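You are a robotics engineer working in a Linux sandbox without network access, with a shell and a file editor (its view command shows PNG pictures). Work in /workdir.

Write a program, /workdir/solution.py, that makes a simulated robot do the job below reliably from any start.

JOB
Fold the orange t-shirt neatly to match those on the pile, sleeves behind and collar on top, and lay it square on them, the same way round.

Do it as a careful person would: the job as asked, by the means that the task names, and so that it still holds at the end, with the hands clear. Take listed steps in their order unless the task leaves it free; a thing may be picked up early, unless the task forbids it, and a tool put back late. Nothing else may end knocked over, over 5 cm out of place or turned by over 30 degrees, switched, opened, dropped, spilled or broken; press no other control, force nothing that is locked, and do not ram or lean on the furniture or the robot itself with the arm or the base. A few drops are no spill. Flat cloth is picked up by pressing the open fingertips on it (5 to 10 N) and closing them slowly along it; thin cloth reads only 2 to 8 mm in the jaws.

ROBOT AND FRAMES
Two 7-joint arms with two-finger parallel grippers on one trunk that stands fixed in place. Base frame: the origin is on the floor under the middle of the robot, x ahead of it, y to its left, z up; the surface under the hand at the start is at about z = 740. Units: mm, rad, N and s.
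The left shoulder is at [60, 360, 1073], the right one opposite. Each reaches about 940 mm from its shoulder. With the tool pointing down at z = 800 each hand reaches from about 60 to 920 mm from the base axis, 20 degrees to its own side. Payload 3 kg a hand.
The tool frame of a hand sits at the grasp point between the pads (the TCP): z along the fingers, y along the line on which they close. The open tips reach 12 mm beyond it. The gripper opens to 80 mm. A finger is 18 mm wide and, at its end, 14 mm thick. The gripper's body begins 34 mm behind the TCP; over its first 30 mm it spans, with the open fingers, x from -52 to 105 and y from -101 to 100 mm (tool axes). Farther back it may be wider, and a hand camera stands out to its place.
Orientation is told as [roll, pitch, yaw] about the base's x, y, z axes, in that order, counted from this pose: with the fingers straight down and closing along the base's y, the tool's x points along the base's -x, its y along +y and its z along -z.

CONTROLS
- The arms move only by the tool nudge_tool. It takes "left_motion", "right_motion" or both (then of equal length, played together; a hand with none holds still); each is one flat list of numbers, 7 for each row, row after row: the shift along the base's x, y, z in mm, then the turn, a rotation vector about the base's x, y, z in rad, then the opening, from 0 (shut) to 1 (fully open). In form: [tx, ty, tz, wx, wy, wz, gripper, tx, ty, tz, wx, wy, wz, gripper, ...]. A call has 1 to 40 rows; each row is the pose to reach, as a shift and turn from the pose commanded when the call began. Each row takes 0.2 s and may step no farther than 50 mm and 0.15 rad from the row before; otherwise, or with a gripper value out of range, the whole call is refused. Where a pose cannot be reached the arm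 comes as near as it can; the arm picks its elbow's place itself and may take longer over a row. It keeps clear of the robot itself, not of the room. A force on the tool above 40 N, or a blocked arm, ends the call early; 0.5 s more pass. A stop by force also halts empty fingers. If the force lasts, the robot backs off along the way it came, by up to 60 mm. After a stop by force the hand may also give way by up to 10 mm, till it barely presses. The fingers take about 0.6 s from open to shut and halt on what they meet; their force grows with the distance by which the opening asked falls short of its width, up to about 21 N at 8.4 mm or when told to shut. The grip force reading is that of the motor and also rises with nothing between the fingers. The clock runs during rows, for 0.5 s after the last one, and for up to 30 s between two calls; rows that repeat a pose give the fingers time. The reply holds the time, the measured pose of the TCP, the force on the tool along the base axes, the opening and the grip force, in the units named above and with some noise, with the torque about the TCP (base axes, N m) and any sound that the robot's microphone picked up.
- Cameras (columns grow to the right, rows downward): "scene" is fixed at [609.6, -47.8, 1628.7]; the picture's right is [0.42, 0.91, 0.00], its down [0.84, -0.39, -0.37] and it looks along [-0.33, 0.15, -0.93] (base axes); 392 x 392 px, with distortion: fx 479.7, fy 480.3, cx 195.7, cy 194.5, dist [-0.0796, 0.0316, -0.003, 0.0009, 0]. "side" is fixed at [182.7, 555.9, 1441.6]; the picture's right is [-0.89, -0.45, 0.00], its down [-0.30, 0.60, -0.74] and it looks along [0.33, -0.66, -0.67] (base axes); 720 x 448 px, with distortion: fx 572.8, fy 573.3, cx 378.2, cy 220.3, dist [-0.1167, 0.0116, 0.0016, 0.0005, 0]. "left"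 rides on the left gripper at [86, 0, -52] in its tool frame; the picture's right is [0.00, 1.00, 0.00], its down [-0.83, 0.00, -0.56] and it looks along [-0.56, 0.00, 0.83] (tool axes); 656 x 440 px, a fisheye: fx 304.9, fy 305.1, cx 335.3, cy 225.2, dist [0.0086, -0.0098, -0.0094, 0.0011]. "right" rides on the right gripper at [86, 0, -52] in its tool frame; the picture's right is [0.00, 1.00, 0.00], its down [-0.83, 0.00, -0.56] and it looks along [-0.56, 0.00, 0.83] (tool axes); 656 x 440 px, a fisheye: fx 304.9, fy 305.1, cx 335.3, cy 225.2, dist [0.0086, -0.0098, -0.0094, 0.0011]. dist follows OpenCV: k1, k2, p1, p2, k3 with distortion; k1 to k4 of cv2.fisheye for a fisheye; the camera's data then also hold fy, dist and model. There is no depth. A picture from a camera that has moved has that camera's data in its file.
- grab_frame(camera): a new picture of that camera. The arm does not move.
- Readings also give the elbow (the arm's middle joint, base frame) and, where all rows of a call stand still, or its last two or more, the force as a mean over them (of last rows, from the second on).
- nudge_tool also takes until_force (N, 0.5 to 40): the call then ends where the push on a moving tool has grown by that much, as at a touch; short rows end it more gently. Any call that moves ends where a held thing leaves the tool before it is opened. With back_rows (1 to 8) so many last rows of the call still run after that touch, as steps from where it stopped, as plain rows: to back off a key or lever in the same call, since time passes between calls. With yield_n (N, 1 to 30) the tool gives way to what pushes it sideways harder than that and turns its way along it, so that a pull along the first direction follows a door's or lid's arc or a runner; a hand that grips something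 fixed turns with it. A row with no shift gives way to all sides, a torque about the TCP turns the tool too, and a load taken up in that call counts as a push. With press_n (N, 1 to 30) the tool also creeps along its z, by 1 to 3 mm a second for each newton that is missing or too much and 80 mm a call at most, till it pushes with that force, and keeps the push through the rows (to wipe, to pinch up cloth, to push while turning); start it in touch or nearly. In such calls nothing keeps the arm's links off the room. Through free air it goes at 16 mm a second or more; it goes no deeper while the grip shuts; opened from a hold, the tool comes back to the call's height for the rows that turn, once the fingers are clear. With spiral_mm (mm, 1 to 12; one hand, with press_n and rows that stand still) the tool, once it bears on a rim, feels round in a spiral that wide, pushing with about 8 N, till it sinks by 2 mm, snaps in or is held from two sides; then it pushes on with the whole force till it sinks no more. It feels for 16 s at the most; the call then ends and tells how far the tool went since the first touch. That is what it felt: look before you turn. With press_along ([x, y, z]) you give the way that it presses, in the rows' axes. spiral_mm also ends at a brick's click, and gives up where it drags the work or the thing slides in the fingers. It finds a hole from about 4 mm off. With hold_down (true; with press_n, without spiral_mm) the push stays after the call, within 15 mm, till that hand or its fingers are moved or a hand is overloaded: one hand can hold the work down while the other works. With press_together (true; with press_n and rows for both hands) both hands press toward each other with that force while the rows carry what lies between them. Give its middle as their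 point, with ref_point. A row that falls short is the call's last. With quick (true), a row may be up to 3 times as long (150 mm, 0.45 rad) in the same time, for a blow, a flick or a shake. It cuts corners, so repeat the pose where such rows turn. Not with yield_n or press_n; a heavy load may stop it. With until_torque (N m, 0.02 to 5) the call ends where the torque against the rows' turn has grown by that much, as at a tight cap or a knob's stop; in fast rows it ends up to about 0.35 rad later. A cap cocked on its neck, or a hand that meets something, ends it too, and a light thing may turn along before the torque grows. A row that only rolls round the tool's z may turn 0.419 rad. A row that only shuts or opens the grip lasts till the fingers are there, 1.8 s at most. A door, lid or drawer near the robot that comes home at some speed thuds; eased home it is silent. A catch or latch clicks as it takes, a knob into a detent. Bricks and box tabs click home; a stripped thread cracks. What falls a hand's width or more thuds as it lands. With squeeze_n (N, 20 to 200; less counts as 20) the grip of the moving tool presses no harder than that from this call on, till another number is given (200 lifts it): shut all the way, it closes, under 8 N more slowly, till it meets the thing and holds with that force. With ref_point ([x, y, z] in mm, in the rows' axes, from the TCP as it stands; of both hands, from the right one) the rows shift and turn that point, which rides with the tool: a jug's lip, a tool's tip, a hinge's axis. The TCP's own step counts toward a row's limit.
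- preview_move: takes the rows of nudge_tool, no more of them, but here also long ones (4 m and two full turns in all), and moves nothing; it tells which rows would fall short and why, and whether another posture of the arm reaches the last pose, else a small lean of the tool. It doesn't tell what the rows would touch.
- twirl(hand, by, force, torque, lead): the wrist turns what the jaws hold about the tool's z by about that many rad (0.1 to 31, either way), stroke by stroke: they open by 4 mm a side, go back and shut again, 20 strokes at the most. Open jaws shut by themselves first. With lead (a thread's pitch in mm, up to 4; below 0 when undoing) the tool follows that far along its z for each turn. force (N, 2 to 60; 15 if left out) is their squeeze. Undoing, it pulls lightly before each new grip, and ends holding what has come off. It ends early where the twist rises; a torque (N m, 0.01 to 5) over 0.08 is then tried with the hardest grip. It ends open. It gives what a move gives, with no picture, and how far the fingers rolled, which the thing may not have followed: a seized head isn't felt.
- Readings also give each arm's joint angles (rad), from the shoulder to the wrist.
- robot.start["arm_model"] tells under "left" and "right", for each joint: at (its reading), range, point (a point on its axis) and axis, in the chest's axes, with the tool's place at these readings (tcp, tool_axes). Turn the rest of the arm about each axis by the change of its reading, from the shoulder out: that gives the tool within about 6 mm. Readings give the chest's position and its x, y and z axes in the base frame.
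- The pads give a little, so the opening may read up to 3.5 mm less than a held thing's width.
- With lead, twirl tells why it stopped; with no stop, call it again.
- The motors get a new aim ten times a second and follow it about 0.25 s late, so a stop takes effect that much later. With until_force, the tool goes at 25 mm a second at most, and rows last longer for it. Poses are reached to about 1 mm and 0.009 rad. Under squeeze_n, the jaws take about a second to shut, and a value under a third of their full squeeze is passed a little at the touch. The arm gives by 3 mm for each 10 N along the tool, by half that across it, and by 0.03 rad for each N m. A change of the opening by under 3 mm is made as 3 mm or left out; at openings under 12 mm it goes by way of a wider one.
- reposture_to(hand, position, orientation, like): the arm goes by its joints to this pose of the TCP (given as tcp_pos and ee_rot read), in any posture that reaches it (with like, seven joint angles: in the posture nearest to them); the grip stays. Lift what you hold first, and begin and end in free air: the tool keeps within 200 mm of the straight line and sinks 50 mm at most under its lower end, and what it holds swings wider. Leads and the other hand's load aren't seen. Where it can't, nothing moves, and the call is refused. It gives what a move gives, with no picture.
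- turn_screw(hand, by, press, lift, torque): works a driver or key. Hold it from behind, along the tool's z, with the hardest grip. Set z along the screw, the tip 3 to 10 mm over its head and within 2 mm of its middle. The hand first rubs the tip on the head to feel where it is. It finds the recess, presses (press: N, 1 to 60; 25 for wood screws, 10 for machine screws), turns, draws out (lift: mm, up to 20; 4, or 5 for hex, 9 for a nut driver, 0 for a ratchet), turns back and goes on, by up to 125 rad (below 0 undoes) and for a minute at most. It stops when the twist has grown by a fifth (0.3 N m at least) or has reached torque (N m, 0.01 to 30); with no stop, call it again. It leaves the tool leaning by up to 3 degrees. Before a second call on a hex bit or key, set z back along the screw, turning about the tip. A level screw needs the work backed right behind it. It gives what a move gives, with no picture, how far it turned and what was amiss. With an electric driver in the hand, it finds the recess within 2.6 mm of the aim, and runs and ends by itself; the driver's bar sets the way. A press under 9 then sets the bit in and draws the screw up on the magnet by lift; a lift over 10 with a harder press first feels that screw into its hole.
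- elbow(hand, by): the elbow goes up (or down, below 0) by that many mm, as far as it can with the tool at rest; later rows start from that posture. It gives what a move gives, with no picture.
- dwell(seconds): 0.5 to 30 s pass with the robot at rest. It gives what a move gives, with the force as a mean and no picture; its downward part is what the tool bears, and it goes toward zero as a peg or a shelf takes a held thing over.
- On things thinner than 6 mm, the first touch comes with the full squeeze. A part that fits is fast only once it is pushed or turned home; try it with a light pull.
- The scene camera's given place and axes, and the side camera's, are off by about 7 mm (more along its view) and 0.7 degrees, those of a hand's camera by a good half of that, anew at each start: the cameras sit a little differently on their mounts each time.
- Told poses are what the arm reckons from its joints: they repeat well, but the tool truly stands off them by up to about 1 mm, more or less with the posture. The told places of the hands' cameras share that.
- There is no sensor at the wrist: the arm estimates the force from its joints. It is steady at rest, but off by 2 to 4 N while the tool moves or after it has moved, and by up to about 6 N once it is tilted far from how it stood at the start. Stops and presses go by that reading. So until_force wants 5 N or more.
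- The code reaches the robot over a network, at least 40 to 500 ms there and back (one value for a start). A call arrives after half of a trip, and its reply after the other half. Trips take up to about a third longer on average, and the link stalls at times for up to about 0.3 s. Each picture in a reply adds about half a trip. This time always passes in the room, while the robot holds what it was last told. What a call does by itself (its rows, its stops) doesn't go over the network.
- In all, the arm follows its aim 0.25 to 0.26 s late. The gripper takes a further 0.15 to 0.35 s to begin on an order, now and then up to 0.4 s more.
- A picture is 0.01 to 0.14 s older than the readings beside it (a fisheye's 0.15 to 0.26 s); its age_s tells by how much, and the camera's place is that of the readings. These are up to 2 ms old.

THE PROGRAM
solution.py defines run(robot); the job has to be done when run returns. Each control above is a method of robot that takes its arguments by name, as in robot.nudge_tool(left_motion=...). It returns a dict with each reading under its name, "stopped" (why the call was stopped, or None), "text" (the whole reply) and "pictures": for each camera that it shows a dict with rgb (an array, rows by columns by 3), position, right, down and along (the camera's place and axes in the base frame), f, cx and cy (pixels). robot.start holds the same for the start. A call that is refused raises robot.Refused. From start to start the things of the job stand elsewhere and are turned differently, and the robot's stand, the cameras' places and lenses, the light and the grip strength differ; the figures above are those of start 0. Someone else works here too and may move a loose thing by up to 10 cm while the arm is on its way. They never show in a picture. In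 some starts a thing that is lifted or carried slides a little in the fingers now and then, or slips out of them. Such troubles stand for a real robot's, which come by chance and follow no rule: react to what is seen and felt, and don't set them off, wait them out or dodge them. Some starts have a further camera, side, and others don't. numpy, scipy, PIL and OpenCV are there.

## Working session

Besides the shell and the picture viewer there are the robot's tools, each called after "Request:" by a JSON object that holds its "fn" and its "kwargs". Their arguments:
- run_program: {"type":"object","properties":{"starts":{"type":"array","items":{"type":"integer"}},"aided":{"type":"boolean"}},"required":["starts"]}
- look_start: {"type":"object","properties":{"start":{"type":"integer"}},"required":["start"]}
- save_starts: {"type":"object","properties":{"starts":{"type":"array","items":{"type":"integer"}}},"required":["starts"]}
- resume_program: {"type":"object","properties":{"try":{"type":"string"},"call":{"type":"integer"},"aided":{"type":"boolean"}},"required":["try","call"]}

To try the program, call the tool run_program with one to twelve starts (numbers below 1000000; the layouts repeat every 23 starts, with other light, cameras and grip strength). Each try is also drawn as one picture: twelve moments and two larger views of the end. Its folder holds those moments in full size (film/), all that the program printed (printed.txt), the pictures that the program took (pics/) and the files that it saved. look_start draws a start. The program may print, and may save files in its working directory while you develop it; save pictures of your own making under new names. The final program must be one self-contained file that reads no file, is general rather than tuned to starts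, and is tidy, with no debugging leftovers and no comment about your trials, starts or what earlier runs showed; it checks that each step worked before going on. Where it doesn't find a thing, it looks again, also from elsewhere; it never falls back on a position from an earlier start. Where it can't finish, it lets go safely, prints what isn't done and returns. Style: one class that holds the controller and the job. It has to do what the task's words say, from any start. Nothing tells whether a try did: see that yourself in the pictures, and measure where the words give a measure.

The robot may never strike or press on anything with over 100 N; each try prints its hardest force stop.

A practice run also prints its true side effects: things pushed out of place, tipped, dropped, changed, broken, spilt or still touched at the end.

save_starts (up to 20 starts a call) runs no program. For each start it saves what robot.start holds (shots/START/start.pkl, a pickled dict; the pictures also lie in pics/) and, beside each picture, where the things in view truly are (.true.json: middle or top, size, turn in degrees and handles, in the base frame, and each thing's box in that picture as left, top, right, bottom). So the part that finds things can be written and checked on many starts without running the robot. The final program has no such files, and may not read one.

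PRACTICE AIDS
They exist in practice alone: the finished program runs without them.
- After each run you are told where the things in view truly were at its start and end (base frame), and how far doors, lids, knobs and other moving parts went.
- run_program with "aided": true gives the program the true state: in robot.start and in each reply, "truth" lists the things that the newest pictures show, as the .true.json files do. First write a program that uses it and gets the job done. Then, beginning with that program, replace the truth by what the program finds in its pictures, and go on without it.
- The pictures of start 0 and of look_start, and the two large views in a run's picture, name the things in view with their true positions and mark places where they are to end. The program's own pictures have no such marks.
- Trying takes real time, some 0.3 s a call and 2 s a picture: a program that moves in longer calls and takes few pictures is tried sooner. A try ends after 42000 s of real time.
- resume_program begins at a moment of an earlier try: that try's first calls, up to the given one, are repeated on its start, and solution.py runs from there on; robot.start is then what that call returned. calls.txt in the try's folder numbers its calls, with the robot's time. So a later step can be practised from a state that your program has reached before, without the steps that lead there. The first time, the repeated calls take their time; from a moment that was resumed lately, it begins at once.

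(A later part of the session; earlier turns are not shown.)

View /tmp/a.png

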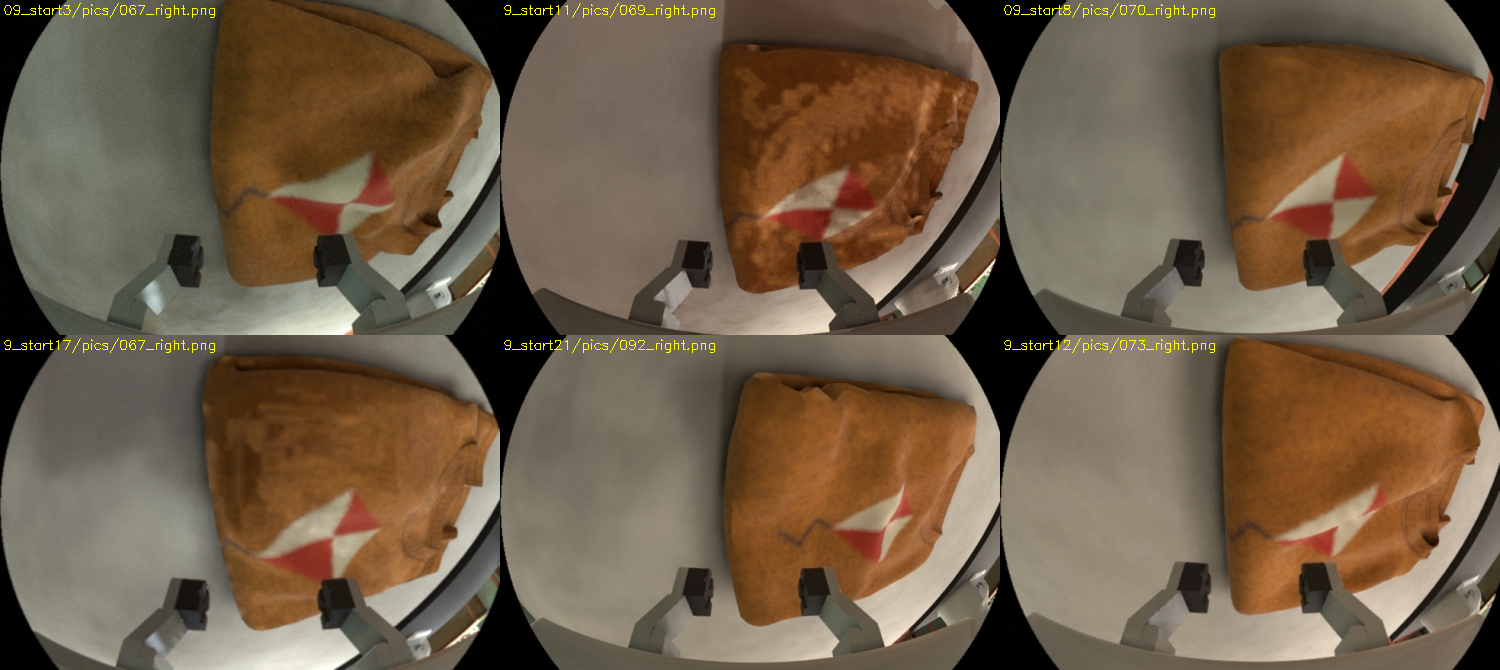

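```bash
cd /workdir; wc -l dev/*.py; cat dev/core.py
```

```text
   54 dev/base.py
   61 dev/cal.py
   17 dev/col.py
  616 dev/core.py
  530 dev/core_r1.py
   25 dev/dbg.py
   32 dev/e1.py
   20 dev/e2.py
   35 dev/e3.py
   38 dev/e4.py
   50 dev/e5.py
   30 dev/geo.py
   89 dev/mock.py
   10 dev/rect.py
   19 dev/sheet.py
   14 dev/stage.py
   21 dev/t1.py
   24 dev/t2.py
 1685 total
"""Fold a t-shirt that lies face down and lay it, face up, on the pile beside it."""
from types import SimpleNamespace

import cv2
import numpy as np
from scipy.optimize import least_squares
from scipy.spatial import cKDTree
from scipy.spatial.transform import Rotation

HANDS = ("left", "right")
SIDE = {"left": 1, "right": -1}
UP = np.array([0.0, 0.0, 1.0])
TOOL_DOWN = np.diag([-1.0, 1.0, -1.0])      # tool axes at zero roll, pitch and yaw
CAMERA = np.array([86.3, 0.0, -52.0])       # hand camera, tool frame
CAMERA_TILT = np.radians(34.2)
PADS = np.array([[-4.5, -46.5, 6.6], [-4.5, 46.5, 6.6]])  # middles of the open pads, tool frame
OPEN = 80.0
TIP = 12.0
TABLE = 740.0

# Half a t-shirt, from the middle of the hem round to the neck: (along, across).
PATTERN = np.array([[0, 166.5], [267, 165], [251, 204], [343, 260], [399, 164],
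                    [440, 63], [449, 53.5], [437.5, 28.5], [434.5, 0]])


class Trouble(Exception):
    pass


def heading(angle):
    return np.array([np.cos(angle), np.sin(angle)])


def yaw(angle):
    return Rotation.from_rotvec(angle * UP)


def at(xy, z):
    return np.array([xy[0], xy[1], z], float)


def ease(t):
    t = np.clip(t, 0, 1)
    return t * t * (3 - 2 * t)


def frame(origin, angle, **more):
    """A frame on the table: u runs toward the collar, v to its left."""
    axes = np.array([heading(angle), heading(angle + np.pi / 2)])
    origin = np.array(origin, float)
    return SimpleNamespace(origin=origin, angle=angle, u=axes[0], v=axes[1],
                           world=lambda p: origin + np.asarray(p) @ axes,
                           local=lambda p: (np.asarray(p) - origin) @ axes.T, **more)


def polygon_distance(points, polygon):
    """Signed distance from a clockwise or anticlockwise polygon, positive outside."""
    a, b = polygon, np.roll(polygon, -1, axis=0)
    edge, rel = b - a, points[:, None] - a
    t = np.clip((rel * edge).sum(2) / (edge ** 2).sum(1), 0, 1)
    gap = np.linalg.norm(rel - t[..., None] * edge, axis=2).min(1)
    spans = (a[:, 1] > points[:, 1:]) != (b[:, 1] > points[:, 1:])
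    crossing = a[:, 0] + rel[..., 1] * edge[:, 0] / np.where(edge[:, 1] == 0, 1e-9, edge[:, 1])
    inside = (spans & (points[:, :1] < crossing)).sum(1) % 2 == 1
    return np.where(inside, -gap, gap)


def balanced(rgb):
    """The picture's colour shares, with the table top made grey."""
    image = cv2.GaussianBlur(rgb.astype(np.float32), (0, 0), 0.8)
    sample = image[20:290:4, 60:600:4].reshape(-1, 3)
    high, low = sample.max(1), sample.min(1)
    grey = sample[(high > 60) & (high - low < 0.33 * high)]
    if len(grey) > 200:
        image /= np.median(grey / grey[:, 1:2], axis=0)
    return (image / (image.sum(2, keepdims=True) + 12)).transpose(2, 0, 1)


def orange(rgb):
    r, g, b = balanced(rgb)
    return (r - b > 0.17) & (g - b > 0.085) & (r - g > 0.06)


def blue(rgb):
    r, g, b = balanced(rgb)
    return (b - r > 0.11) & (b - g > 0.06)


def rays(picture, pixels):
    matrix = np.array([[picture["f"], 0, picture["cx"]], [0, picture["fy"], picture["cy"]], [0, 0, 1]])
    flat = cv2.fisheye.undistortPoints(np.ascontiguousarray(pixels, float).reshape(-1, 1, 2), matrix,
                                       np.asarray(picture["dist"], float))[:, 0]
    way = flat[:, :1] * picture["right"] + flat[:, 1:] * picture["down"] + picture["along"]
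    return way / np.linalg.norm(way, axis=1, keepdims=True)


def pad_pixels(rgb):
    """Middles of the two dark pads of the open gripper, or None where they don't stand out."""
    image = cv2.GaussianBlur(rgb.astype(np.float32), (0, 0), 1.2)
    found, areas, colour = [], [], None
    for left in (160, 412):
        patch = image[290:400, left:left + 100]
        shade = cv2.blur(patch.max(2), (25, 35))[25:70, 25:75]
        row, col = np.array(np.unravel_index(shade.argmin(), shade.shape)) + 25
        if colour is None:
            colour = np.median(patch[row - 12:row + 12, col - 12:col + 12].reshape(-1, 3), axis=0)
        dark = ((patch - colour).max(2) < 10 + 0.3 * colour.max()).astype(np.uint8)
        dark = cv2.morphologyEx(dark, cv2.MORPH_OPEN, np.ones((7, 7), np.uint8))
        _, labels, stats, middles = cv2.connectedComponentsWithStats(dark)
        found.append(middles[labels[row, col]] + [left, 290])
        areas.append(stats[labels[row, col], cv2.CC_STAT_AREA])
    if min(areas) > 1700 and max(areas) < 2700 and max(areas) < 1.08 * min(areas):
        return np.array(found)
    return None


def fit_box(points, angle):
    """Measure a folded garment from its outline; the origin is the middle of the edge opposite the collar."""
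    origin = points.mean(0)
    for _ in range(5):
        box = frame(origin, angle)
        u, v = box.local(points).T
        (u0, u1), (v0, v1) = np.percentile(u, [1, 99.5]), np.percentile(v, [2, 98])
        middle = (v0 + v1) / 2
        flank = (u > u0 + 25) & (u < u1 - 45)
        foot = (np.abs(v - middle) < (v1 - v0) / 2 - 22) & (u < (u0 + u1) / 2)
        picks = (flank & (v > middle), flank & (v < middle))
        if min(picks[0].sum(), picks[1].sum(), foot.sum()) < 8:
            return None
        left, right = (np.polyfit(u[pick] - u0, v[pick], 1) for pick in picks)
        near = np.polyfit(v[foot] - middle, u[foot], 1)
        origin = box.world([near[1], (left[1] + right[1]) / 2])
        angle += np.arctan((left[0] + right[0]) / 2)
    u, v = frame(origin, angle).local(points).T
    length = np.sort(u)[-3]
    widths = np.polyval(left - right, [0, length])
    tips = [v[np.argmax(np.where(side * v > 15, u, -np.inf))] for side in (1, -1)]
    beyond = np.maximum(np.abs(v) - np.interp(u, [0, length], widths) / 2, -u)
    return frame(origin, angle, length=length, width=widths.mean(), taper=widths[1] - widths[0],
                 skew=np.arctan(near[0]), collar=np.mean(tips), jut=np.sort(beyond)[-3], outline=points)


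class ShirtFolder:
    def __init__(self, robot):
        self.robot = robot
        self.reading = robot.start
        self.aim = {}
        for hand in HANDS:
            self.aim[hand] = (*self.measured(hand), self.reading[hand + "_grip_width"])
        self.mount_errors = {hand: [] for hand in HANDS}
        self.scale = None
        self.pile = None
        self.pile_top = TABLE + 42

    # ---------------------------------------------------------------- motion

    def measured(self, hand):
        return (np.array(self.reading[hand + "_tcp_pos"], float),
                Rotation.from_euler("xyz", self.reading[hand + "_ee_rot"]))

    def in_reach(self, hand, place, turn, nearest):
        """The turn, leant as little as it takes for the wrist to be within the arm's reach."""
        out = place - np.array([60.0, 360.0 * SIDE[hand], 1073.0])
        axis = np.cross(UP, out) / np.linalg.norm(out[:2])

        def wrist(lean):
            fingers = (Rotation.from_rotvec(lean * axis) * turn).apply(-UP)
            flange = out - 207 * fingers
            across = flange - (flange @ fingers) * fingers
            return np.linalg.norm(flange - 88 * across / np.linalg.norm(across))

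        lean = 0.0
        while wrist(lean) < nearest and lean < 0.7:
            lean += 0.004
        while wrist(lean) > 695 and lean > -0.7:
            lean -= 0.004
        return Rotation.from_rotvec(lean * axis) * turn

    def rows(self, paths):
        motions = {}
        for hand, path in paths.items():
            place, turn, _ = self.aim[hand]
            motions[hand + "_motion"] = [
                float(x) for p, r, opening in path
                for x in (*(p - place), *(r * turn.inv()).as_rotvec(), np.clip(opening / OPEN, 0, 1))]
        return motions

    def reachable(self, paths):
        count = len(next(iter(paths.values())))
        picks = np.linspace(0, count - 1, min(count, 40)).round().astype(int)
        reply = self.robot.preview_move(**self.rows({hand: [path[k] for k in picks] for hand, path in paths.items()}))
        return "short" not in reply["text"]

    def play(self, paths, **options):
        """Run rows of (place, turn, opening in mm) for one hand or both."""
        for first in range(0, len(next(iter(paths.values()))), 40):
            part = {hand: path[first:first + 40] for hand, path in paths.items()}
            self.reading = self.robot.nudge_tool(**self.rows(part), **options)
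            missed = 0.0
            for hand, path in part.items():
                place, turn, opening = path[-1]
                now = self.measured(hand)
                gap = np.linalg.norm(now[0] - place)
                exact = gap < 5 and not options and not self.reading["stopped"]
                self.aim[hand] = (place, turn, opening) if exact else (*now, opening)
                missed = max(missed, gap)
            if self.reading["stopped"]:
                raise Trouble(str(self.reading["stopped"]))
            if missed > 25 and not options:
                raise Trouble("a hand fell short of its place")

    def sample(self, curves, step, nearest=222.0):
        """Rows along curves, t in 0..1 -> (place, turn, opening), no longer than the step."""
        count = 2
        while count < 200:
            paths, longest = {}, 0.0
            for hand, curve in curves.items():
                times = np.linspace(0, 1, count + 1)
                path = [(p, self.in_reach(hand, p, r, nearest), opening) for p, r, opening in map(curve, times)]
                carried = (self.aim[hand][1] * path[0][1].inv()).as_rotvec()
                paths[hand] = [(p, Rotation.from_rotvec(carried * max(0, 1 - 2 * t)) * r, opening)
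                               for t, (p, r, opening) in zip(times, path)][1:]
                for (p0, r0, _), (p1, r1, _) in zip([self.aim[hand]] + paths[hand], paths[hand]):
                    longest = max(longest, np.linalg.norm(p1 - p0) / step, (r1 * r0.inv()).magnitude() / 0.14)
            if longest <= 1:
                return paths
            count = max(count + 1, int(count * min(longest, 3)))
        raise Trouble("no smooth path")

    def follow(self, curves, step=45.0, nearest=222.0):
        self.play(self.sample(curves, step, nearest))

    def go(self, step=48.0, hop=0.0, **goals):
        """Move hands to (place, turn[, opening]); two hands take turns where they would pass closely."""
        def share(t, window):
            s = np.clip((t - window[0]) / (window[1] - window[0]), 0, 1)
            return s + 0.48 * s * s * (1 - s)

        def place(hand, t, window, low=False):
            start, s = self.aim[hand][0], share(t, window)
            way = goals[hand][0] - start
            if not low:
                return start + s * way + hop * np.sin(np.pi * s) * UP
            level, climb = ((0.2, 1), (0, 0.5)) if way[2] < 0 else ((0, 0.8), (0.5, 1))
            return start + way * [share(s, level), share(s, level), share(s, climb)] + hop * np.sin(np.pi * s) * UP

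        def gaps(windows):
            return [np.linalg.norm((place("left", t, windows["left"]) - place("right", t, windows["right"]))[:2])
                    for t in np.linspace(0, 1, 15)]

        def curve(hand, window, low):
            first, last = self.aim[hand][1].as_euler("xyz"), goals[hand][1].as_euler("xyz")
            opening = goals[hand][2] if len(goals[hand]) > 2 else self.aim[hand][2]
            return lambda t: (place(hand, t, window, low),
                              Rotation.from_euler("xyz", first + share(t, turning) * (last - first)), opening)

        orders, turning = [dict.fromkeys(HANDS, (0, 1))], (0, 1)
        if len(goals) == 1:
            return self.follow({hand: curve(hand, (0, 1), False) for hand in goals}, step)
        apart = gaps(orders[0])
        orders += [{"left": (0, 0.6), "right": (0.35, 1)}, {"left": (0.35, 1), "right": (0, 0.6)}]
        if min(apart) < min(270, apart[0] - 10, apart[-1] - 10):
            orders.sort(key=lambda windows: -min(gaps(windows)))
        if min(apart[0], apart[-1]) < 230 < max(apart[0], apart[-1]):
            turning = (0, 0.75) if apart[-1] < apart[0] else (0.25, 1)
        plans = [(windows, low) for windows in orders for low in (False, True)]
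        for windows, low in plans + plans[:1]:
            paths = self.sample({hand: curve(hand, windows[hand], low) for hand in goals}, step)
            if self.reachable(paths):
                break
        self.play(paths)

    # ---------------------------------------------------------------- seeing

    def picture(self, hand):
        """A picture of the hand's camera, its place corrected by where the pads show in it."""
        picture = dict(self.robot.grab_frame(camera=hand)["pictures"][hand])
        return self.corrected(hand, picture)

    def corrected(self, hand, picture):
        axes = self.measured(hand)[1].as_matrix() @ TOOL_DOWN
        pixels = pad_pixels(picture["rgb"]) if self.reading[hand + "_grip_width"] > OPEN - 1 else None
        if pixels is not None:
            across = [np.eye(3) - np.outer(way, way) for way in rays(picture, pixels) @ axes]
            error = np.linalg.solve(sum(across), sum(a @ pad for a, pad in zip(across, PADS))) - CAMERA
            if np.linalg.norm(error) < 15:
                self.mount_errors[hand].append(error)
        if self.mount_errors[hand]:
            picture["position"] = picture["position"] + axes @ np.median(self.mount_errors[hand], axis=0)
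        return picture

    def outline(self, picture, colour, z):
        """The free outline of the largest patch of a colour on the table, as points at height z."""
        mask = cv2.morphologyEx(colour(picture["rgb"]).astype(np.uint8), cv2.MORPH_OPEN, np.ones((3, 3), np.uint8))
        mask = cv2.resize(mask, None, fx=2, fy=2, interpolation=cv2.INTER_NEAREST)
        contours = cv2.findContours(mask, cv2.RETR_EXTERNAL, cv2.CHAIN_APPROX_NONE)[0]
        for contour in sorted(contours, key=cv2.contourArea, reverse=True):
            if cv2.contourArea(contour) < 3000:
                break
            pixels = contour[::3, 0] / 2 - 0.25
            col, row = (pixels - [picture["cx"], picture["cy"]]).T
            pad = 0.5 * self.reading[picture_hand(picture, self) + "_grip_width"] * 2.9
            clear = (row < 68) | ((np.abs(col) < pad - 36) & (row < 170)) | ((np.abs(col) > pad + 110) & (row < 130))
            free = clear & (pixels[:, 1] > 2) & (pixels[:, 0] < mask.shape[1] / 2 - 4) & (np.hypot(col, row) < 318)
            if free.sum() < 20:
                continue
            way = rays(picture, pixels[free])
            way = way[way[:, 2] < -0.25]
            points = (picture["position"] + way * (z - picture["position"][2]) / way[:, 2:])[:, :2]
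< truncated lines 330-359 >
            fit = least_squares(lambda x: np.append(build(x)[1], 20 * (x[3] - 1)), start, loss="soft_l1", f_scale=2,
                                x_scale=[1, 1, 0.005, 0.005] + [1, 1] * len(folded), max_nfev=40)
            if best is None or fit.cost < best.cost:
                best = fit
            if np.percentile(np.abs(best.fun), 90) < 4:
                break
        shirt, gap = build(best.x)
        shirt.misfit, shirt.jut = np.percentile(np.abs(gap), 90), np.sort(gap)[-3]
        return shirt

    def survey(self, middle, size, z, pile_too=False):
        """Look down on the shirt with the left hand and return its outline."""
        height = 230 + 0.5 * size
        goals = {"left": self.viewpoint(middle, height, 0.3 * size, 40)}
        if pile_too:
            goals["right"] = self.viewpoint(self.pile_middle, 380, 50)
        else:
            goals["right"] = (at([max(middle[0] - 60, 420), middle[1] - 290], TABLE + 240), yaw(0), OPEN)
        self.go(hop=20, **goals)
        picture = self.picture("left")
        if pile_too:
            self.measure_pile(self.picture("right"))
        return self.outline(picture, orange, z)

    def measure_pile(self, picture):
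        points = self.outline(picture, blue, self.pile_top - 8)
        angle = np.radians(cv2.minAreaRect(points.astype(np.float32))[2])
        self.pile = fit_box(points, (angle + np.pi / 4) % (np.pi / 2) - np.pi / 4)
        self.pile_middle = self.pile.world([self.pile.length / 2, 0])

    def drift(self, hand, outline, z):
        """How far the cloth below the hand lies from where the outline has it."""
        seen = self.outline(self.picture(hand), orange, z)
        if seen is None:
            raise Trouble("the cloth is not under the hand")
        seen = seen[np.linalg.norm(seen - self.aim[hand][0][:2], axis=1) < 150]
        if len(seen) < 20:
            raise Trouble("the cloth's edge is not under the hand")
        dense = np.vstack([outline + f * np.clip(np.roll(outline, -1, axis=0) - outline, -4, 4) for f in (0, .33, .67)])
        tree = cKDTree(dense)
        fit = least_squares(lambda x: np.append(tree.query(seen - x)[0], 0.15 * x), [0.5, 0.5], loss="soft_l1",
                            f_scale=2, diff_step=None, max_nfev=30)
        self.note("drift", hand, fit.x.round(1), np.percentile(fit.fun[:-2], 80).round(1), len(seen))
        if np.linalg.norm(fit.x) > 20 or np.percentile(fit.fun[:-2], 80) > 6:
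            raise Trouble("the cloth has moved")
        return fit.x

    def note(self, *what):
        pass

    # ---------------------------------------------------------------- handling cloth

    def pinch(self, grips, outline, thickness, press=8.0):
        """Pinch up the cloth's edge: one finger stays on the cloth, the other comes in over the table."""
        def over(grip, height):
            turn = Rotation.from_rotvec(grip.roll * np.cross(UP, grip.way)) * grip.splay * yaw(grip.yaw)
            tips = at(grip.edge + grip.outward * (grip.span / 2 - grip.bite), TABLE + height)
            return tips + TIP * turn.apply(UP), turn, grip.span

        for grip in grips.values():
            grip.way = np.append(grip.outward, 0)
        self.go(hop=20, **{hand: over(grip, 55) for hand, grip in grips.items()})
        for hand, grip in grips.items():
            grip.drift = self.drift(hand, outline, TABLE + thickness / 2 + 1)
            grip.edge = grip.edge + grip.drift
        for attempt in range(3):
            self.go(step=25, **{hand: over(grip, thickness + 3) for hand, grip in grips.items()})
            paths = {}
            for hand, grip in grips.items():
                place, turn, _ = self.aim[hand]
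                inward = np.sin(grip.roll) * UP - np.cos(grip.roll) * grip.way
                openings = np.append([grip.span] * 5, np.repeat(np.linspace(grip.span, 0, 10)[1:], 2))
                shifts = np.append([0] * 6, np.linspace(0, grip.span / 2 - 2, 19)[1:])
                paths[hand] = [(place + inward * s, turn, o) for s, o in zip(shifts, np.append(openings, 0))]
                paths[hand] += paths[hand][-1:] * 2
            for _ in range(4):
                try:
                    self.play(paths, press_n=press)
                    break
                except Trouble as trouble:
                    if "left the tool" not in str(trouble):
                        raise
                    for hand in paths:
                        width = self.reading[hand + "_grip_width"]
                        paths[hand] = [(*self.aim[hand][:2], max(0, width - 4 * k)) for k in range(1, 5)]
                        paths[hand].append((*self.aim[hand][:2], 0))
            self.after_pinch(grips)
            grips = {hand: grip for hand, grip in grips.items() if self.reading[hand + "_grip_width"] < 0.8}
            if not grips:
                return
            self.note("MISSED", *grips)
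            self.go(**{hand: (self.aim[hand][0] + 25 * UP, self.aim[hand][1], 0) for hand in grips})
            for grip in grips.values():
                grip.span, grip.bite, grip.roll = 36, 42 + 6 * attempt, 0
            self.go(**{hand: over(grip, 25) for hand, grip in grips.items()})
        raise Trouble("the fingers closed on nothing")

    def after_pinch(self, grips):
        pass

    def fold_over(self, grips, rise=0.36):
        """Carry the pinched edges over the crease and lay them down."""
        def arc(hand, grip):
            start, turn, _ = self.aim[hand]
            end = at(grip.goal + grip.drift, TABLE + TIP + grip.landing)
            height = rise * np.linalg.norm(end - start)
            axis = np.cross(np.append(grip.onward, 0), UP)

            def curve(t):
                s = (1 - np.cos(np.pi * t)) / 2
                lean = Rotation.from_rotvec(-axis * grip.lean * ease(2 * s - 1))
                return (start + s * (end - start) + height * np.sin(np.pi * t) ** 1.3 * UP,
                        lean * grip.splay * yaw(grip.yaw + s * (grip.end_yaw - grip.yaw)), 0.0)
            return curve

        self.follow({hand: arc(hand, grip) for hand, grip in grips.items()}, step=30)
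        self.after_pinch(grips)
        self.let_go({hand: grip.onward for hand, grip in grips.items()})

    def let_go(self, onward):
        """Open the fingers and stroke the edge that stood between them down."""
        self.play({hand: [(*self.aim[hand][:2], 26.0)] for hand in onward})

        def stroke(hand):
            start, turn, opening = self.aim[hand]
            return lambda t: (start + at(onward[hand] * 45 * min(1, 1.5 * t), 55 * max(0, 2 * t - 1) ** 2), turn, opening)

        self.follow({hand: stroke(hand) for hand in onward}, step=30)

    # ---------------------------------------------------------------- the job

    def fold_side(self, shirt, outline, side, crease, how):
        hem_corner, _, cuff_low, cuff_tip = shirt.half[:4]
        along = (cuff_tip - cuff_low) / np.linalg.norm(cuff_tip - cuff_low)
        slant = np.arctan2(along[1], along[0])
        spots = {"right" if side > 0 else "left": (hem_corner + [22, 0], 0.0, 14),
                 "left" if side > 0 else "right": (cuff_tip - 28 * along, slant, 14 if not shirt.creases else 20)}
        grips = {}
        for hand, (edge, slant, landing) in spots.items():
            outward = np.array([-np.sin(slant), np.cos(slant)])
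            grips[hand] = SimpleNamespace(
                edge=shirt.world(edge * [1, side]), outward=shirt.world(outward * [1, side]) - shirt.origin,
                yaw=shirt.angle + side * slant, end_yaw=shirt.angle - side * slant, landing=landing, splay=yaw(0),
                onward=shirt.world([outward[0], -side * outward[1]]) - shirt.origin, spot=(edge, outward), **how)
        self.pinch(grips, outline, 3)
        for grip in grips.values():
            held = grip.spot[0] - grip.bite * grip.spot[1]
            line = np.interp(held[0], [0, shirt.half[-1, 0]], crease)
            grip.goal = shirt.world([held[0], side * (2 * line - held[1] + 12)])
        self.fold_over(grips)

    def end_grips(self, box, end, how, inset=15):
        """Grips for both hands at the corners of an end of a box: 1 its far end, -1 its near end."""
        u, v = box.local(box.outline).T
        grips = {}
        for hand, side in SIDE.items():
            half = (box.width + end * box.taper * 0.8) / 2
            across = side * max(half - inset, 68)
            near = (np.abs(v - across) < 5) & (end * (u - box.length / 2) > 0)
            along = end * np.median(end * u[near])
            splay = Rotation.from_rotvec(-side * np.append(box.u, 0) * np.clip((82 - abs(across)) / 150, 0, 0.12))
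            grips[hand] = SimpleNamespace(
                edge=box.world([along, across]), outward=end * box.u, along=along, across=across, splay=splay,
                yaw=box.angle - side * np.pi / 2, end_yaw=box.angle - side * np.pi / 2, onward=-end * box.u, **how)
        return grips

    def fold_hem(self, strip, how):
        crease = strip.length - self.pile.length - 8
        grips = self.end_grips(strip, -1, how)
        self.pinch(grips, strip.outline, 6)
        for grip in grips.values():
            grip.goal = strip.world([2 * crease - grip.bite - grip.along - 14, grip.across])
        pull = -strip.u * max(0.0, strip.world([strip.length, 0])[0] - 735)
        if np.linalg.norm(pull) > 5:
            self.go(step=18, **{hand: (self.aim[hand][0] + at(pull, 6), self.aim[hand][1]) for hand in grips})
            for grip in grips.values():
                grip.goal = grip.goal + pull
        self.fold_over(grips)
        return strip.world([crease + self.pile.length / 2, 0]) + pull

    def fold_collar(self, strip, how, rise):
        crease = strip.length - self.pile.length - 10
        grips = self.end_grips(strip, 1, how)
        self.pinch(grips, strip.outline, 6)
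        push = strip.u * np.clip(345 - strip.origin[0], 0, max(0, 790 - strip.world([strip.length, 0])[0]))
        if np.linalg.norm(push) > 5:
            self.go(step=18, **{hand: (self.aim[hand][0] + at(push, 6), self.aim[hand][1]) for hand in grips})
        else:
            push = 0 * push
        for grip in grips.values():
            grip.goal = strip.world([2 * crease - (grip.along - grip.bite) + 14, grip.across]) + push
        self.fold_over(grips, rise)
        return strip.world([crease - self.pile.length / 2, 0]) + push

    def turn_over(self, bundle, how):
        grips = self.end_grips(bundle, -1, how, inset=20)
        self.pinch(grips, bundle.outline, 14)
        hang = bundle.length - how["bite"]
        starts = {hand: self.aim[hand][0] for hand in grips}
        back = 410 - np.mean([p[0] for p in starts.values()])
        knots = np.array([[0, 0], [10, 0.55 * hang], [back / 2, hang + 35], [back, hang + 35], [back + 35, hang - 15],
                          [back + 120, hang - 75], [back + hang + 10, 40], [back + hang + 35, how["landing"] - 6]])
        run = np.append(0, np.cumsum(np.linalg.norm(np.diff(knots, axis=0), axis=1)))

        def curve(hand, grip):
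            def pose(t):
                u, z = (np.interp(t * run[-1], run, knots[:, k]) for k in (0, 1))
                lean = Rotation.from_rotvec(np.append(bundle.v, 0) * grip.lean * ease(3 * t - 2))
                return starts[hand] + at(bundle.u * u, z), lean * grip.splay * yaw(grip.yaw), 0.0
            return pose

        self.follow({hand: curve(hand, grip) for hand, grip in grips.items()}, step=28)
        self.after_pinch(grips)
        self.play({hand: [(*self.aim[hand][:2], 46.0)] for hand in grips})
        self.go(**{hand: (self.aim[hand][0] + 80 * UP, self.aim[hand][1]) for hand in grips})
        return np.mean([self.aim[hand][0][:2] for hand in grips], axis=0) - 85 * bundle.u

    def tow(self, bundle, how, lift, trail):
        """Pull the bundle by its fold round behind the pile and up onto it."""
        grip = SimpleNamespace(edge=bundle.origin, outward=-bundle.u, yaw=bundle.angle - np.pi / 2, splay=yaw(0), **how)
        self.pinch({"right": grip}, bundle.outline, 12)
        pile, start = self.pile, self.aim["right"][0]
        first, last = bundle.angle - np.pi, pile.angle - np.pi
        self.go(step=22, right=(start + (lift - 6) * UP, yaw(grip.yaw)))
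        start = self.aim["right"][0]
        rear = start[:2] - trail * heading(first)
        behind = pile.world([pile.length + 95, 0])
        knots = np.array([rear, rear + 0.55 * max(behind[0] - rear[0], 150) * heading(first),
                          pile.world([pile.length + 150, 260]), pile.world([pile.length + 150, 30]), behind])
        t = np.linspace(0, 1, 80)[:, None]
        track = sum(c * t ** k * (1 - t) ** (4 - k) * knot for k, (c, knot) in enumerate(zip((1, 4, 6, 4, 1), knots)))
        way = np.diff(track, axis=0)
        angles = np.unwrap(np.concatenate([[first], np.arctan2(way[:, 1], way[:, 0]), [last]]))
        angles = np.append(angles[:-1], np.linspace(angles[-2], last, 10))
        track = np.vstack([track, [behind] * 10])
        poses = np.column_stack([track + trail * heading(angles).T, np.full(len(angles), start[2]), angles])
        self.run_poses(poses)
        self.after_tow()
        top = self.pile_top + TIP
        self.run_poses(np.array([[*self.aim["right"][0], last]] + [
            [*pile.world([u, 0]), z, last] for u, z in
            ((pile.length - 70, max(start[2], top + 70)), (grip.bite + 40, top + 45), (grip.bite - 14, top + 14))]), 182)

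    def after_tow(self):
        pass

    def run_poses(self, poses, nearest=222):
        run = np.append(0, np.cumsum(np.linalg.norm(np.diff(poses * [1, 1, 1, 100], axis=0), axis=1) + 1e-6))

        def curve(t):
            pose = [np.interp(t * run[-1], run, column) for column in poses.T]
            return np.array(pose[:3]), yaw(pose[3] + np.pi / 2), 0.0

        self.follow({"right": curve}, step=28, nearest=nearest)

    def release(self):
        start, turn, _ = self.aim["right"]
        self.play({"right": [(start, turn, 50.0)]})
        self.follow({"right": lambda t: (start + 90 * t * UP, turn, 50.0)}, step=30, nearest=0)

    def first_look(self):
        found = {}
        for colour in (orange, blue):
            seen = [self.outline(self.corrected(hand, dict(self.robot.start["pictures"][hand])), colour, TABLE + 3)
                    for hand in HANDS]
            found[colour] = [points for points in seen if points is not None]
        self.pile_middle = np.vstack(found[blue]).mean(0) if found[blue] else np.array([470.0, -400.0])
        points = np.vstack(found[orange])
        guess = self.fit_shirt(points, frame([points[:, 0].max() - 450, points[:, 1].mean()], 0.0))
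        outline = self.survey(guess.world([230, 0]), 480, TABLE + 2, pile_too=True)
        shirt = self.fit_shirt(outline, guess)
        self.scale = shirt.scale
        return shirt, outline


def picture_hand(picture, job):
    return min(HANDS, key=lambda hand: np.linalg.norm(picture["position"] - job.measured(hand)[0]))
```

```bash
cd /workdir; cat dev/dbg.py dev/e5.py; cat dev/mock.py; cat dev/stage.py dev/rect.py dev/sheet.py; ls runs | tail -30
```

```text
import time as _time, traceback as _tb
_LOG = open('log.txt', 'w', buffering=1)
def log(*a): print(*a, file=_LOG)
class Log:
    def __init__(s, r): s._r = r; s.start = r.start; s.Refused = r.Refused; s.t0 = _time.time(); s.n = 0; s.truth = r.start.get('truth')
    def __getattr__(s, name):
        f = getattr(s._r, name)
        def g(**kw):
            L = f(**kw); s.n += 1
            if L.get('truth'): s.truth = L['truth']
            if name == 'nudge_tool':
                hs = [h for h in HANDS if h + '_motion' in kw]
                log('#%d t=%.1f real=%.0f rows=%d' % (s.n, L['time'], _time.time() - s.t0, len(kw[hs[0] + '_motion']) // 7), L['stopped'] or '',
                      *['| %s %s r%s Fz%.1f w%.1f g%.0f j%s' % (h[0], L[h + '_tcp_pos'], np.degrees(L[h + '_ee_rot']).round().astype(int).tolist(), L[h + '_wrist_force'][2], L[h + '_grip_width'], L[h + '_grip_force'], np.round(L[h + '_joint angles'], 1).tolist()) for h in hs])
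                extra = [l for l in L['text'].split('\n') if not l.startswith(('time:', 'left_', 'right_', 'chest', 'left joints', 'right joints'))]
                if extra: log('   TEXT', extra)
            elif name == 'preview_move': log('#%d' % s.n, 'preview', L['text'][:200].replace('\n', ' '))
            else: log('#%d' % s.n, name, kw if name == 'grab_frame' else '')
            return L
        return g
def desc(o):
    return None if o is None else {k: ({a: b.round(1).tolist() for a, b in v.items()} if isinstance(v, dict) else np.round(np.degrees(v) if k in ('angle', 'skew') else v, 3 if k == 'scale' else 1).tolist()) for k, v in vars(o).items() if k not in ('u', 'v', 'world', 'local', 'outline', 'half')}
def tr(robot):
    for t in robot.truth or []: log('   TRUTH', {k: v for k, v in t.items() if k != 'box'})

class Job(ShirtFolder):
    def note(s, *w): log('  ', *w)
    def after_pinch(s, grips):
        if s.snap:
            for h in grips: s.robot.grab_frame(camera=h)
    def after_tow(s):
        for c in ('left', 'right'): s.robot.grab_frame(camera=c)
        tr(s.robot)

def run(robot):
    try: run2(Log(robot))
    except Exception as e:
        log(_tb.format_exc()); print('FAILED', repr(e)[:150])

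def run2(robot):
    j = Job(robot); j.snap = False
    K = [484.0, 537.0, 551.5, 512.6, 612.0, 580.5, 657.6, 509.3, 563.0, 418.4, 543.8, 506.3]  # 0 1 3 11 8 12 17 18 19 22 6 21
    V = int(np.argmin(np.abs(np.array(K) - robot.start['left_tcp_pos'][0])))
    d = np.radians
    def H(span, bite, roll, **k): return dict(span=span, bite=bite, roll=float(d(roll)), **k)
    A = H(34, 26, 4, lean=d(12) if V % 2 else 0)
    C = V in (2, 3, 4, 5, 6, 7, 8)
    lift, trail = [(110, 100), (80, 115), (140, 80)][V % 3]
    log('variant', V, C, lift)
    shirt, outline = j.first_look(); log(desc(shirt), desc(j.pile), j.mount_errors); tr(robot)
    w = j.pile.width + 6
    j.fold_side(shirt, outline, 1, [w / 2, w / 2], A)
    outline = j.survey(shirt.world([225, -30]), 480, TABLE + 5)
    shirt = j.fit_shirt(outline, shirt, (1,)); log(desc(shirt)); tr(robot)
    j.fold_side(shirt, outline, -1, (w - shirt.creases[1] + w / 2) / 2, A)
    strip = fit_box(j.survey(shirt.world([225, 0]), 460, TABLE + 6), shirt.angle); log(desc(strip)); tr(robot)
    j.snap = True
    if C:
        how = {2: H(38, 30, 8, lean=d(25), landing=26), 3: H(34, 26, 8, lean=d(10), landing=20), 4: H(38, 30, 5, lean=d(30), landing=26), 5: H(30, 22, 10, lean=d(20), landing=22),
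               6: H(38, 30, 8, lean=d(0), landing=18), 7: H(34, 26, 8, lean=d(30), landing=26), 8: H(42, 34, 8, lean=d(25), landing=24)}[V]
        mid = j.fold_collar(strip, how, [0.22, 0.36, 0.45][V % 3])
    else:
        how = {0: H(34, 26, 8, lean=d(30), landing=28), 1: H(30, 22, 10, lean=d(30), landing=28), 9: H(34, 26, 8, lean=d(15), landing=20), 10: H(28, 20, 12, lean=d(25), landing=24), 11: H(34, 26, 5, lean=d(25), landing=24)}[V]
        mid = j.fold_hem(strip, how)
        bundle = fit_box(j.survey(mid, 260, TABLE + 10), strip.angle); log(desc(bundle)); tr(robot)
        mid = j.turn_over(bundle, H(50, 42, 10, lean=d(20), landing=26))
    bundle = fit_box(j.survey(mid, 260, TABLE + 10, pile_too=True), strip.angle + np.pi); log(desc(bundle), desc(j.pile)); tr(robot)
    j.go(left=(at([480, bundle.origin[1] + 380], 1000), yaw(d(-90)) * Rotation.from_euler('y', -0.4)))
    j.tow(bundle, [H(50, 42, 8), H(42, 34, 10)][V % 2], lift, trail)
    for c in ('left', 'right'): robot.grab_frame(camera=c)
    j.release()
    j.go(right=j.viewpoint(j.pile_middle, 380, 50), hop=30)
    p = j.picture('right'); robot.grab_frame(camera='left'); tr(robot)
    done = fit_box(j.outline(p, orange, j.pile_top + 12), j.pile.angle); log(desc(done), j.pile.local(done.origin))
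"""Kinematic stand-in for the robot, only to catch coding errors."""
import sys,numpy as np,cv2,pickle,time
sys.path.insert(0,'/workdir/dev')
from geo import project,start
from col import truth
from scipy.spatial.transform import Rotation as Rot
DOWN=np.diag([-1.,1,-1])
half=np.array([[0, 166.5], [267, 165], [251, 204], [343, 260], [399, 164],[440, 63], [449, 53.5], [437.5, 28.5], [434.5, 0]])
T=np.vstack([half,half[-2::-1]*[1,-1]])
def clip(P,p,n):
    out=[]
    for a,b in zip(P,np.roll(P,-1,0)):
        da,db=(a-p)@n,(b-p)@n
        if da<=0: out.append(a)
        if da*db<0: out.append(a+(b-a)*da/(da-db))
    return np.array(out)
def R2(a): return np.array([[np.cos(a),np.sin(a)],[-np.sin(a),np.cos(a)]])
class Refused(Exception): pass
class Mock:
    Refused=Refused
    def __init__(s,i,events=None):
        s.s=start(i);t=truth(i);o=t['orange t-shirt'];k=np.array(o['own_corners'])[:,:2]
        O=(k[0]+k[1])/2;ax=np.array(o['neck'][:2])-O
        s.polys=[T@R2(np.arctan2(ax[1],ax[0]))+O];s.z=742
        F=clip(clip(clip(T,np.array([0,94.5]),np.array([0,1])),np.array([0,-94.5]),np.array([0,-1])),np.array([220,0]),np.array([-1,0]))-[334.5,0]
        s.pile=[(F@R2(np.radians(t[n]['yaw']+90))+t[n]['centre'][:2],t[n]['centre'][2]+3,c) for n,c in(('folded green t-shirt',(30,60,30)),('folded blue t-shirt',(35,48,66)))]
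        s.P={h:np.array(s.s[h+'_tcp_pos']) for h in('left','right')};s.R={h:Rot.from_euler('xyz',s.s[h+'_ee_rot']) for h in s.P}
        s.w={h:79.9 for h in s.P};s.t=0;s.held={};s.n=0;s.events=events or {};s.cpu=time.process_time();s.cputot=0
        s.start=s.read();s.start['pictures']=s.s['pictures'];s.gap=[]
    def read(s,stopped=None):
        d={'time':s.t,'stopped':stopped,'text':'time: 0','pictures':{}}
        for h in s.P:
            d[h+'_tcp_pos']=s.P[h].round(1).tolist();d[h+'_ee_rot']=s.R[h].as_euler('xyz').round(3).tolist();d[h+'_wrist_force']=[0,0,0.]
            d[h+'_grip_width']=max(s.w[h],4. if h in s.held else 0);d[h+'_grip_force']=0;d[h+'_joint angles']=[]
        s.cpu=time.process_time()
        return d
    def pic(s,h):
        if h not in s.P: return {}
        p=dict(s.s['pictures'][h]);A=s.R[h].as_matrix()@DOWN
        p.update(position=s.P[h]+A@[86.3,0,-52],right=A@[0,1,0],down=A@[-.827,0,-.562],along=A@[-.562,0,.827])
        yy,xx=np.mgrid[0:440,0:656];a=(xx-p['cx'])/p['f'];b=(yy-p['cy'])/p['fy'];td=np.hypot(a,b)+1e-9;t=td.copy();k=p['dist']
        for _ in range(3): t=td/(1+t**2*(k[0]+t**2*(k[1]+t**2*(k[2]+t**2*k[3]))))
        r=(np.sin(t)*a/td)[...,None]*p['right']+(np.sin(t)*b/td)[...,None]*p['down']+np.cos(t)[...,None]*p['along']
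        im=np.zeros((440,656,3),np.uint8);im[:]=(140,132,115)
        for P,z,c in s.pile+[(P,s.z,(140,85,35)) for P in s.polys]:
            if len(P)<3: continue
            m=np.zeros((2000,1200),np.uint8);cv2.fillPoly(m,[((P+[0,1000])*8).round().astype(np.int32)],1,shift=3)
            l=(z-p['position'][2])/np.minimum(r[...,2],-1e-3)
            im[cv2.remap(m,(p['position'][0]+l*r[...,0]).astype(np.float32),(p['position'][1]+l*r[...,1]+1000).astype(np.float32),0)>0]=c
        for sg in(-1,1):
            u,v=project(p,s.P[h]+A@[-4.5,sg*(6.5+s.w[h]/2),6.6]);cv2.ellipse(im,(int(round(u.item())),int(round(v.item()))),(22,31),0,0,360,(45,38,36),-1)
        im[td>1.1]=0;p['rgb']=im;return p
    def tick(s):
        dt=time.process_time()-s.cpu;s.cputot+=dt;s.t+=dt+0.1;s.n+=1
        if s.n in s.events: s.events[s.n](s)
    def grab_frame(s,camera):
        s.tick();p=s.pic(camera);d=s.read();d['pictures']={camera:p};return d
    def preview_move(s,**kw):
        assert all(len(m)<=280 for m in kw.values());s.tick();return {'text':'every row is in reach'}
    def dwell(s,seconds):
        s.tick();s.t+=seconds;return s.read()
    def on(s,xy): return any(len(P)>2 and cv2.pointPolygonTest(P.astype(np.float32),tuple(map(float,xy)),True)>-3 for P in s.polys)
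    def nudge_tool(s,left_motion=None,right_motion=None,**kw):
        s.tick();M={h:np.array(m).reshape(-1,7) for h,m in(('left',left_motion),('right',right_motion)) if m is not None}
        n={len(m) for m in M.values()};assert len(n)==1;n=n.pop();assert 1<=n<=40
        rel={};s.trace=getattr(s,'trace',[])+[(h,s.P[h]+r[:3]) for h,m in M.items() for r in m if h in s.held]
        Q=[s.P[h][:2]+(M[h][:,:2] if h in M else np.zeros((n,2))) for h in s.P];s.gap.append(int(np.linalg.norm(Q[0]-Q[1],axis=1).min()))
        for h,m in M.items():
            z=np.vstack([np.zeros(7),m]);assert np.linalg.norm(np.diff(z[:,:3],axis=0),axis=1).max()<=50,'step'
            r=Rot.from_rotvec(z[:,3:6]);assert (r[1:]*r[:-1].inv()).magnitude().max()<=.15,'turn'
            assert (s.P[h][2]+z[:,2]).min()>750,'table'
            s.P[h]=s.P[h]+m[-1,:3];s.R[h]=r[-1]*s.R[h];w=m[-1,6]*79.9
            if w<1 and s.w[h]>1 and s.P[h][2]<(775 if s.z<770 else 815) and s.on(s.P[h][:2]): s.held[h]=(s.P[h].copy(),s.R[h])
            if w>10 and h in s.held: rel[h]=s.held.pop(h)
            s.w[h]=w
        if len(rel)==2:
            mid=[(a[:2]+s.P[h][:2])/2 for h,(a,_) in rel.items()];d=mid[1]-mid[0];nn=np.array([-d[1],d[0]])/np.linalg.norm(d)
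            way=rel['left'][0][:2]-s.P['left'][:2];nn*=np.sign(nn@way)
            if np.linalg.norm(way)>25: s.polys=[clip(P,mid[0]-5*nn,nn) for P in s.polys];s.z+=2
        elif rel:
            (h,(a,r)),=rel.items()
            if np.linalg.norm(a-s.P[h])>10:
                da=s.R[h].as_euler('xyz')[2]-r.as_euler('xyz')[2]
                s.polys=[(P-a[:2])@R2(da)+s.P[h][:2] for P in s.polys];s.z=790 if s.P[h][2]>790 else s.z
        s.t+=.5+.2*n;return s.read()
if __name__=='__main__':
    ns={};exec(open('/workdir/solution.py').read(),ns)
    for i in map(int,sys.argv[1:]):
        m=Mock(i);ns['run'](m);print('== start',i,'time %.1f cpu %.1f calls %d'%(m.t,m.cputot,m.n),m.gap)
import sys; sys.path.insert(0,'/workdir/dev')
from rect import *; from col import truth
import ast
def truths(d):
    return [ast.literal_eval(l.split('TRUTH ')[1]) for l in open(d+'/log.txt') if "TRUTH {'name': 'orange" in l]
if __name__=='__main__':
    run=sys.argv[1];k=int(sys.argv[2]);ims=[];lab=[];hu=int(sys.argv[3])
    for s in map(int,sys.argv[4:]):
        d=f'runs/{run}_start{s}';T=truths(d)
        o=truth(s%23)['orange t-shirt'];c=np.array(o['own_corners'])[:,:2];O=(c[0]+c[1])/2;ax=np.array(o['neck'][:2])-O;a=np.arctan2(ax[1],ax[0])
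        F=high(d,'left')
        if len(F)>k and len(T)>k:
            ims.append(rect(F[k],T[k]['centre'][:2],a,hu,125,752,0.85 if hu>200 else 0.7));lab.append(f's{s} top {T[k]["top_z"]}')
    sheet(ims,'/tmp/a.png',min(6 if hu>200 else 4,len(ims)),None,lab)
import sys,glob,re; sys.path.insert(0,'/workdir/dev')
from geo import *; from sheet import sheet
def rect(f,c,a,hu,hv,z,s=1.0,gain=1.0):
    p=load(f); u=np.array([np.cos(a),np.sin(a)]);v=np.array([-u[1],u[0]])
    U,V=np.meshgrid(np.arange(hu,-hu,-s),np.arange(hv,-hv,-s),indexing='ij')
    P=np.concatenate([np.array(c)+U[...,None]*u+V[...,None]*v,np.full(U.shape+(1,),float(z))],-1)
    x,y=project(p,P); im=cv2.remap(p['rgb'],x.astype(np.float32),y.astype(np.float32),cv2.INTER_CUBIC)[...,::-1].astype(np.float32)
    return np.clip(im*(200/np.percentile(im.max(2),90)),0,255).astype(np.uint8)
def high(d,cam):
    return [f for f in sorted(glob.glob(f'{d}/pics/*_{cam}.png'))[1:] if load(f)['position'][2]>1060 and load(f)['along'][2]<-0.85]
import sys,cv2,numpy as np,os
def sheet(files,out,cols,w=None,labels=None):
    ims=[]
    for i,f in enumerate(files):
        im=cv2.imread(f) if isinstance(f,str) else f
        if im is None: im=np.zeros((100,100,3),np.uint8)
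        if w: im=cv2.resize(im,(w,int(im.shape[0]*w/im.shape[1])),interpolation=cv2.INTER_AREA)
        im=im.copy()
        l=labels[i] if labels else (f[-28:] if isinstance(f,str) else str(i))
        cv2.putText(im,l,(3,14),cv2.FONT_HERSHEY_SIMPLEX,0.45,(0,255,255),1)
        ims.append(im)
    H=max(i.shape[0] for i in ims);W=max(i.shape[1] for i in ims)
    rows=(len(ims)+cols-1)//cols
    S=np.zeros((rows*H,cols*W,3),np.uint8)
    for k,im in enumerate(ims):
        r,c=divmod(k,cols);S[r*H:r*H+im.shape[0],c*W:c*W+im.shape[1]]=im
    cv2.imwrite(out,S)
if __name__=='__main__':
    sheet(sys.argv[4:],sys.argv[1],int(sys.argv[2]),int(sys.argv[3]) or None)
006_start1
006_start11
007_start0
007_start1
007_start11
007_start3
008_start0
008_start1
008_start11
008_start12
008_start14
008_start17
008_start18
008_start19
008_start22
008_start3
008_start6
008_start8
009_start0
009_start1
009_start11
009_start12
009_start17
009_start18
009_start19
009_start21
009_start22
009_start3
009_start6
009_start8
```

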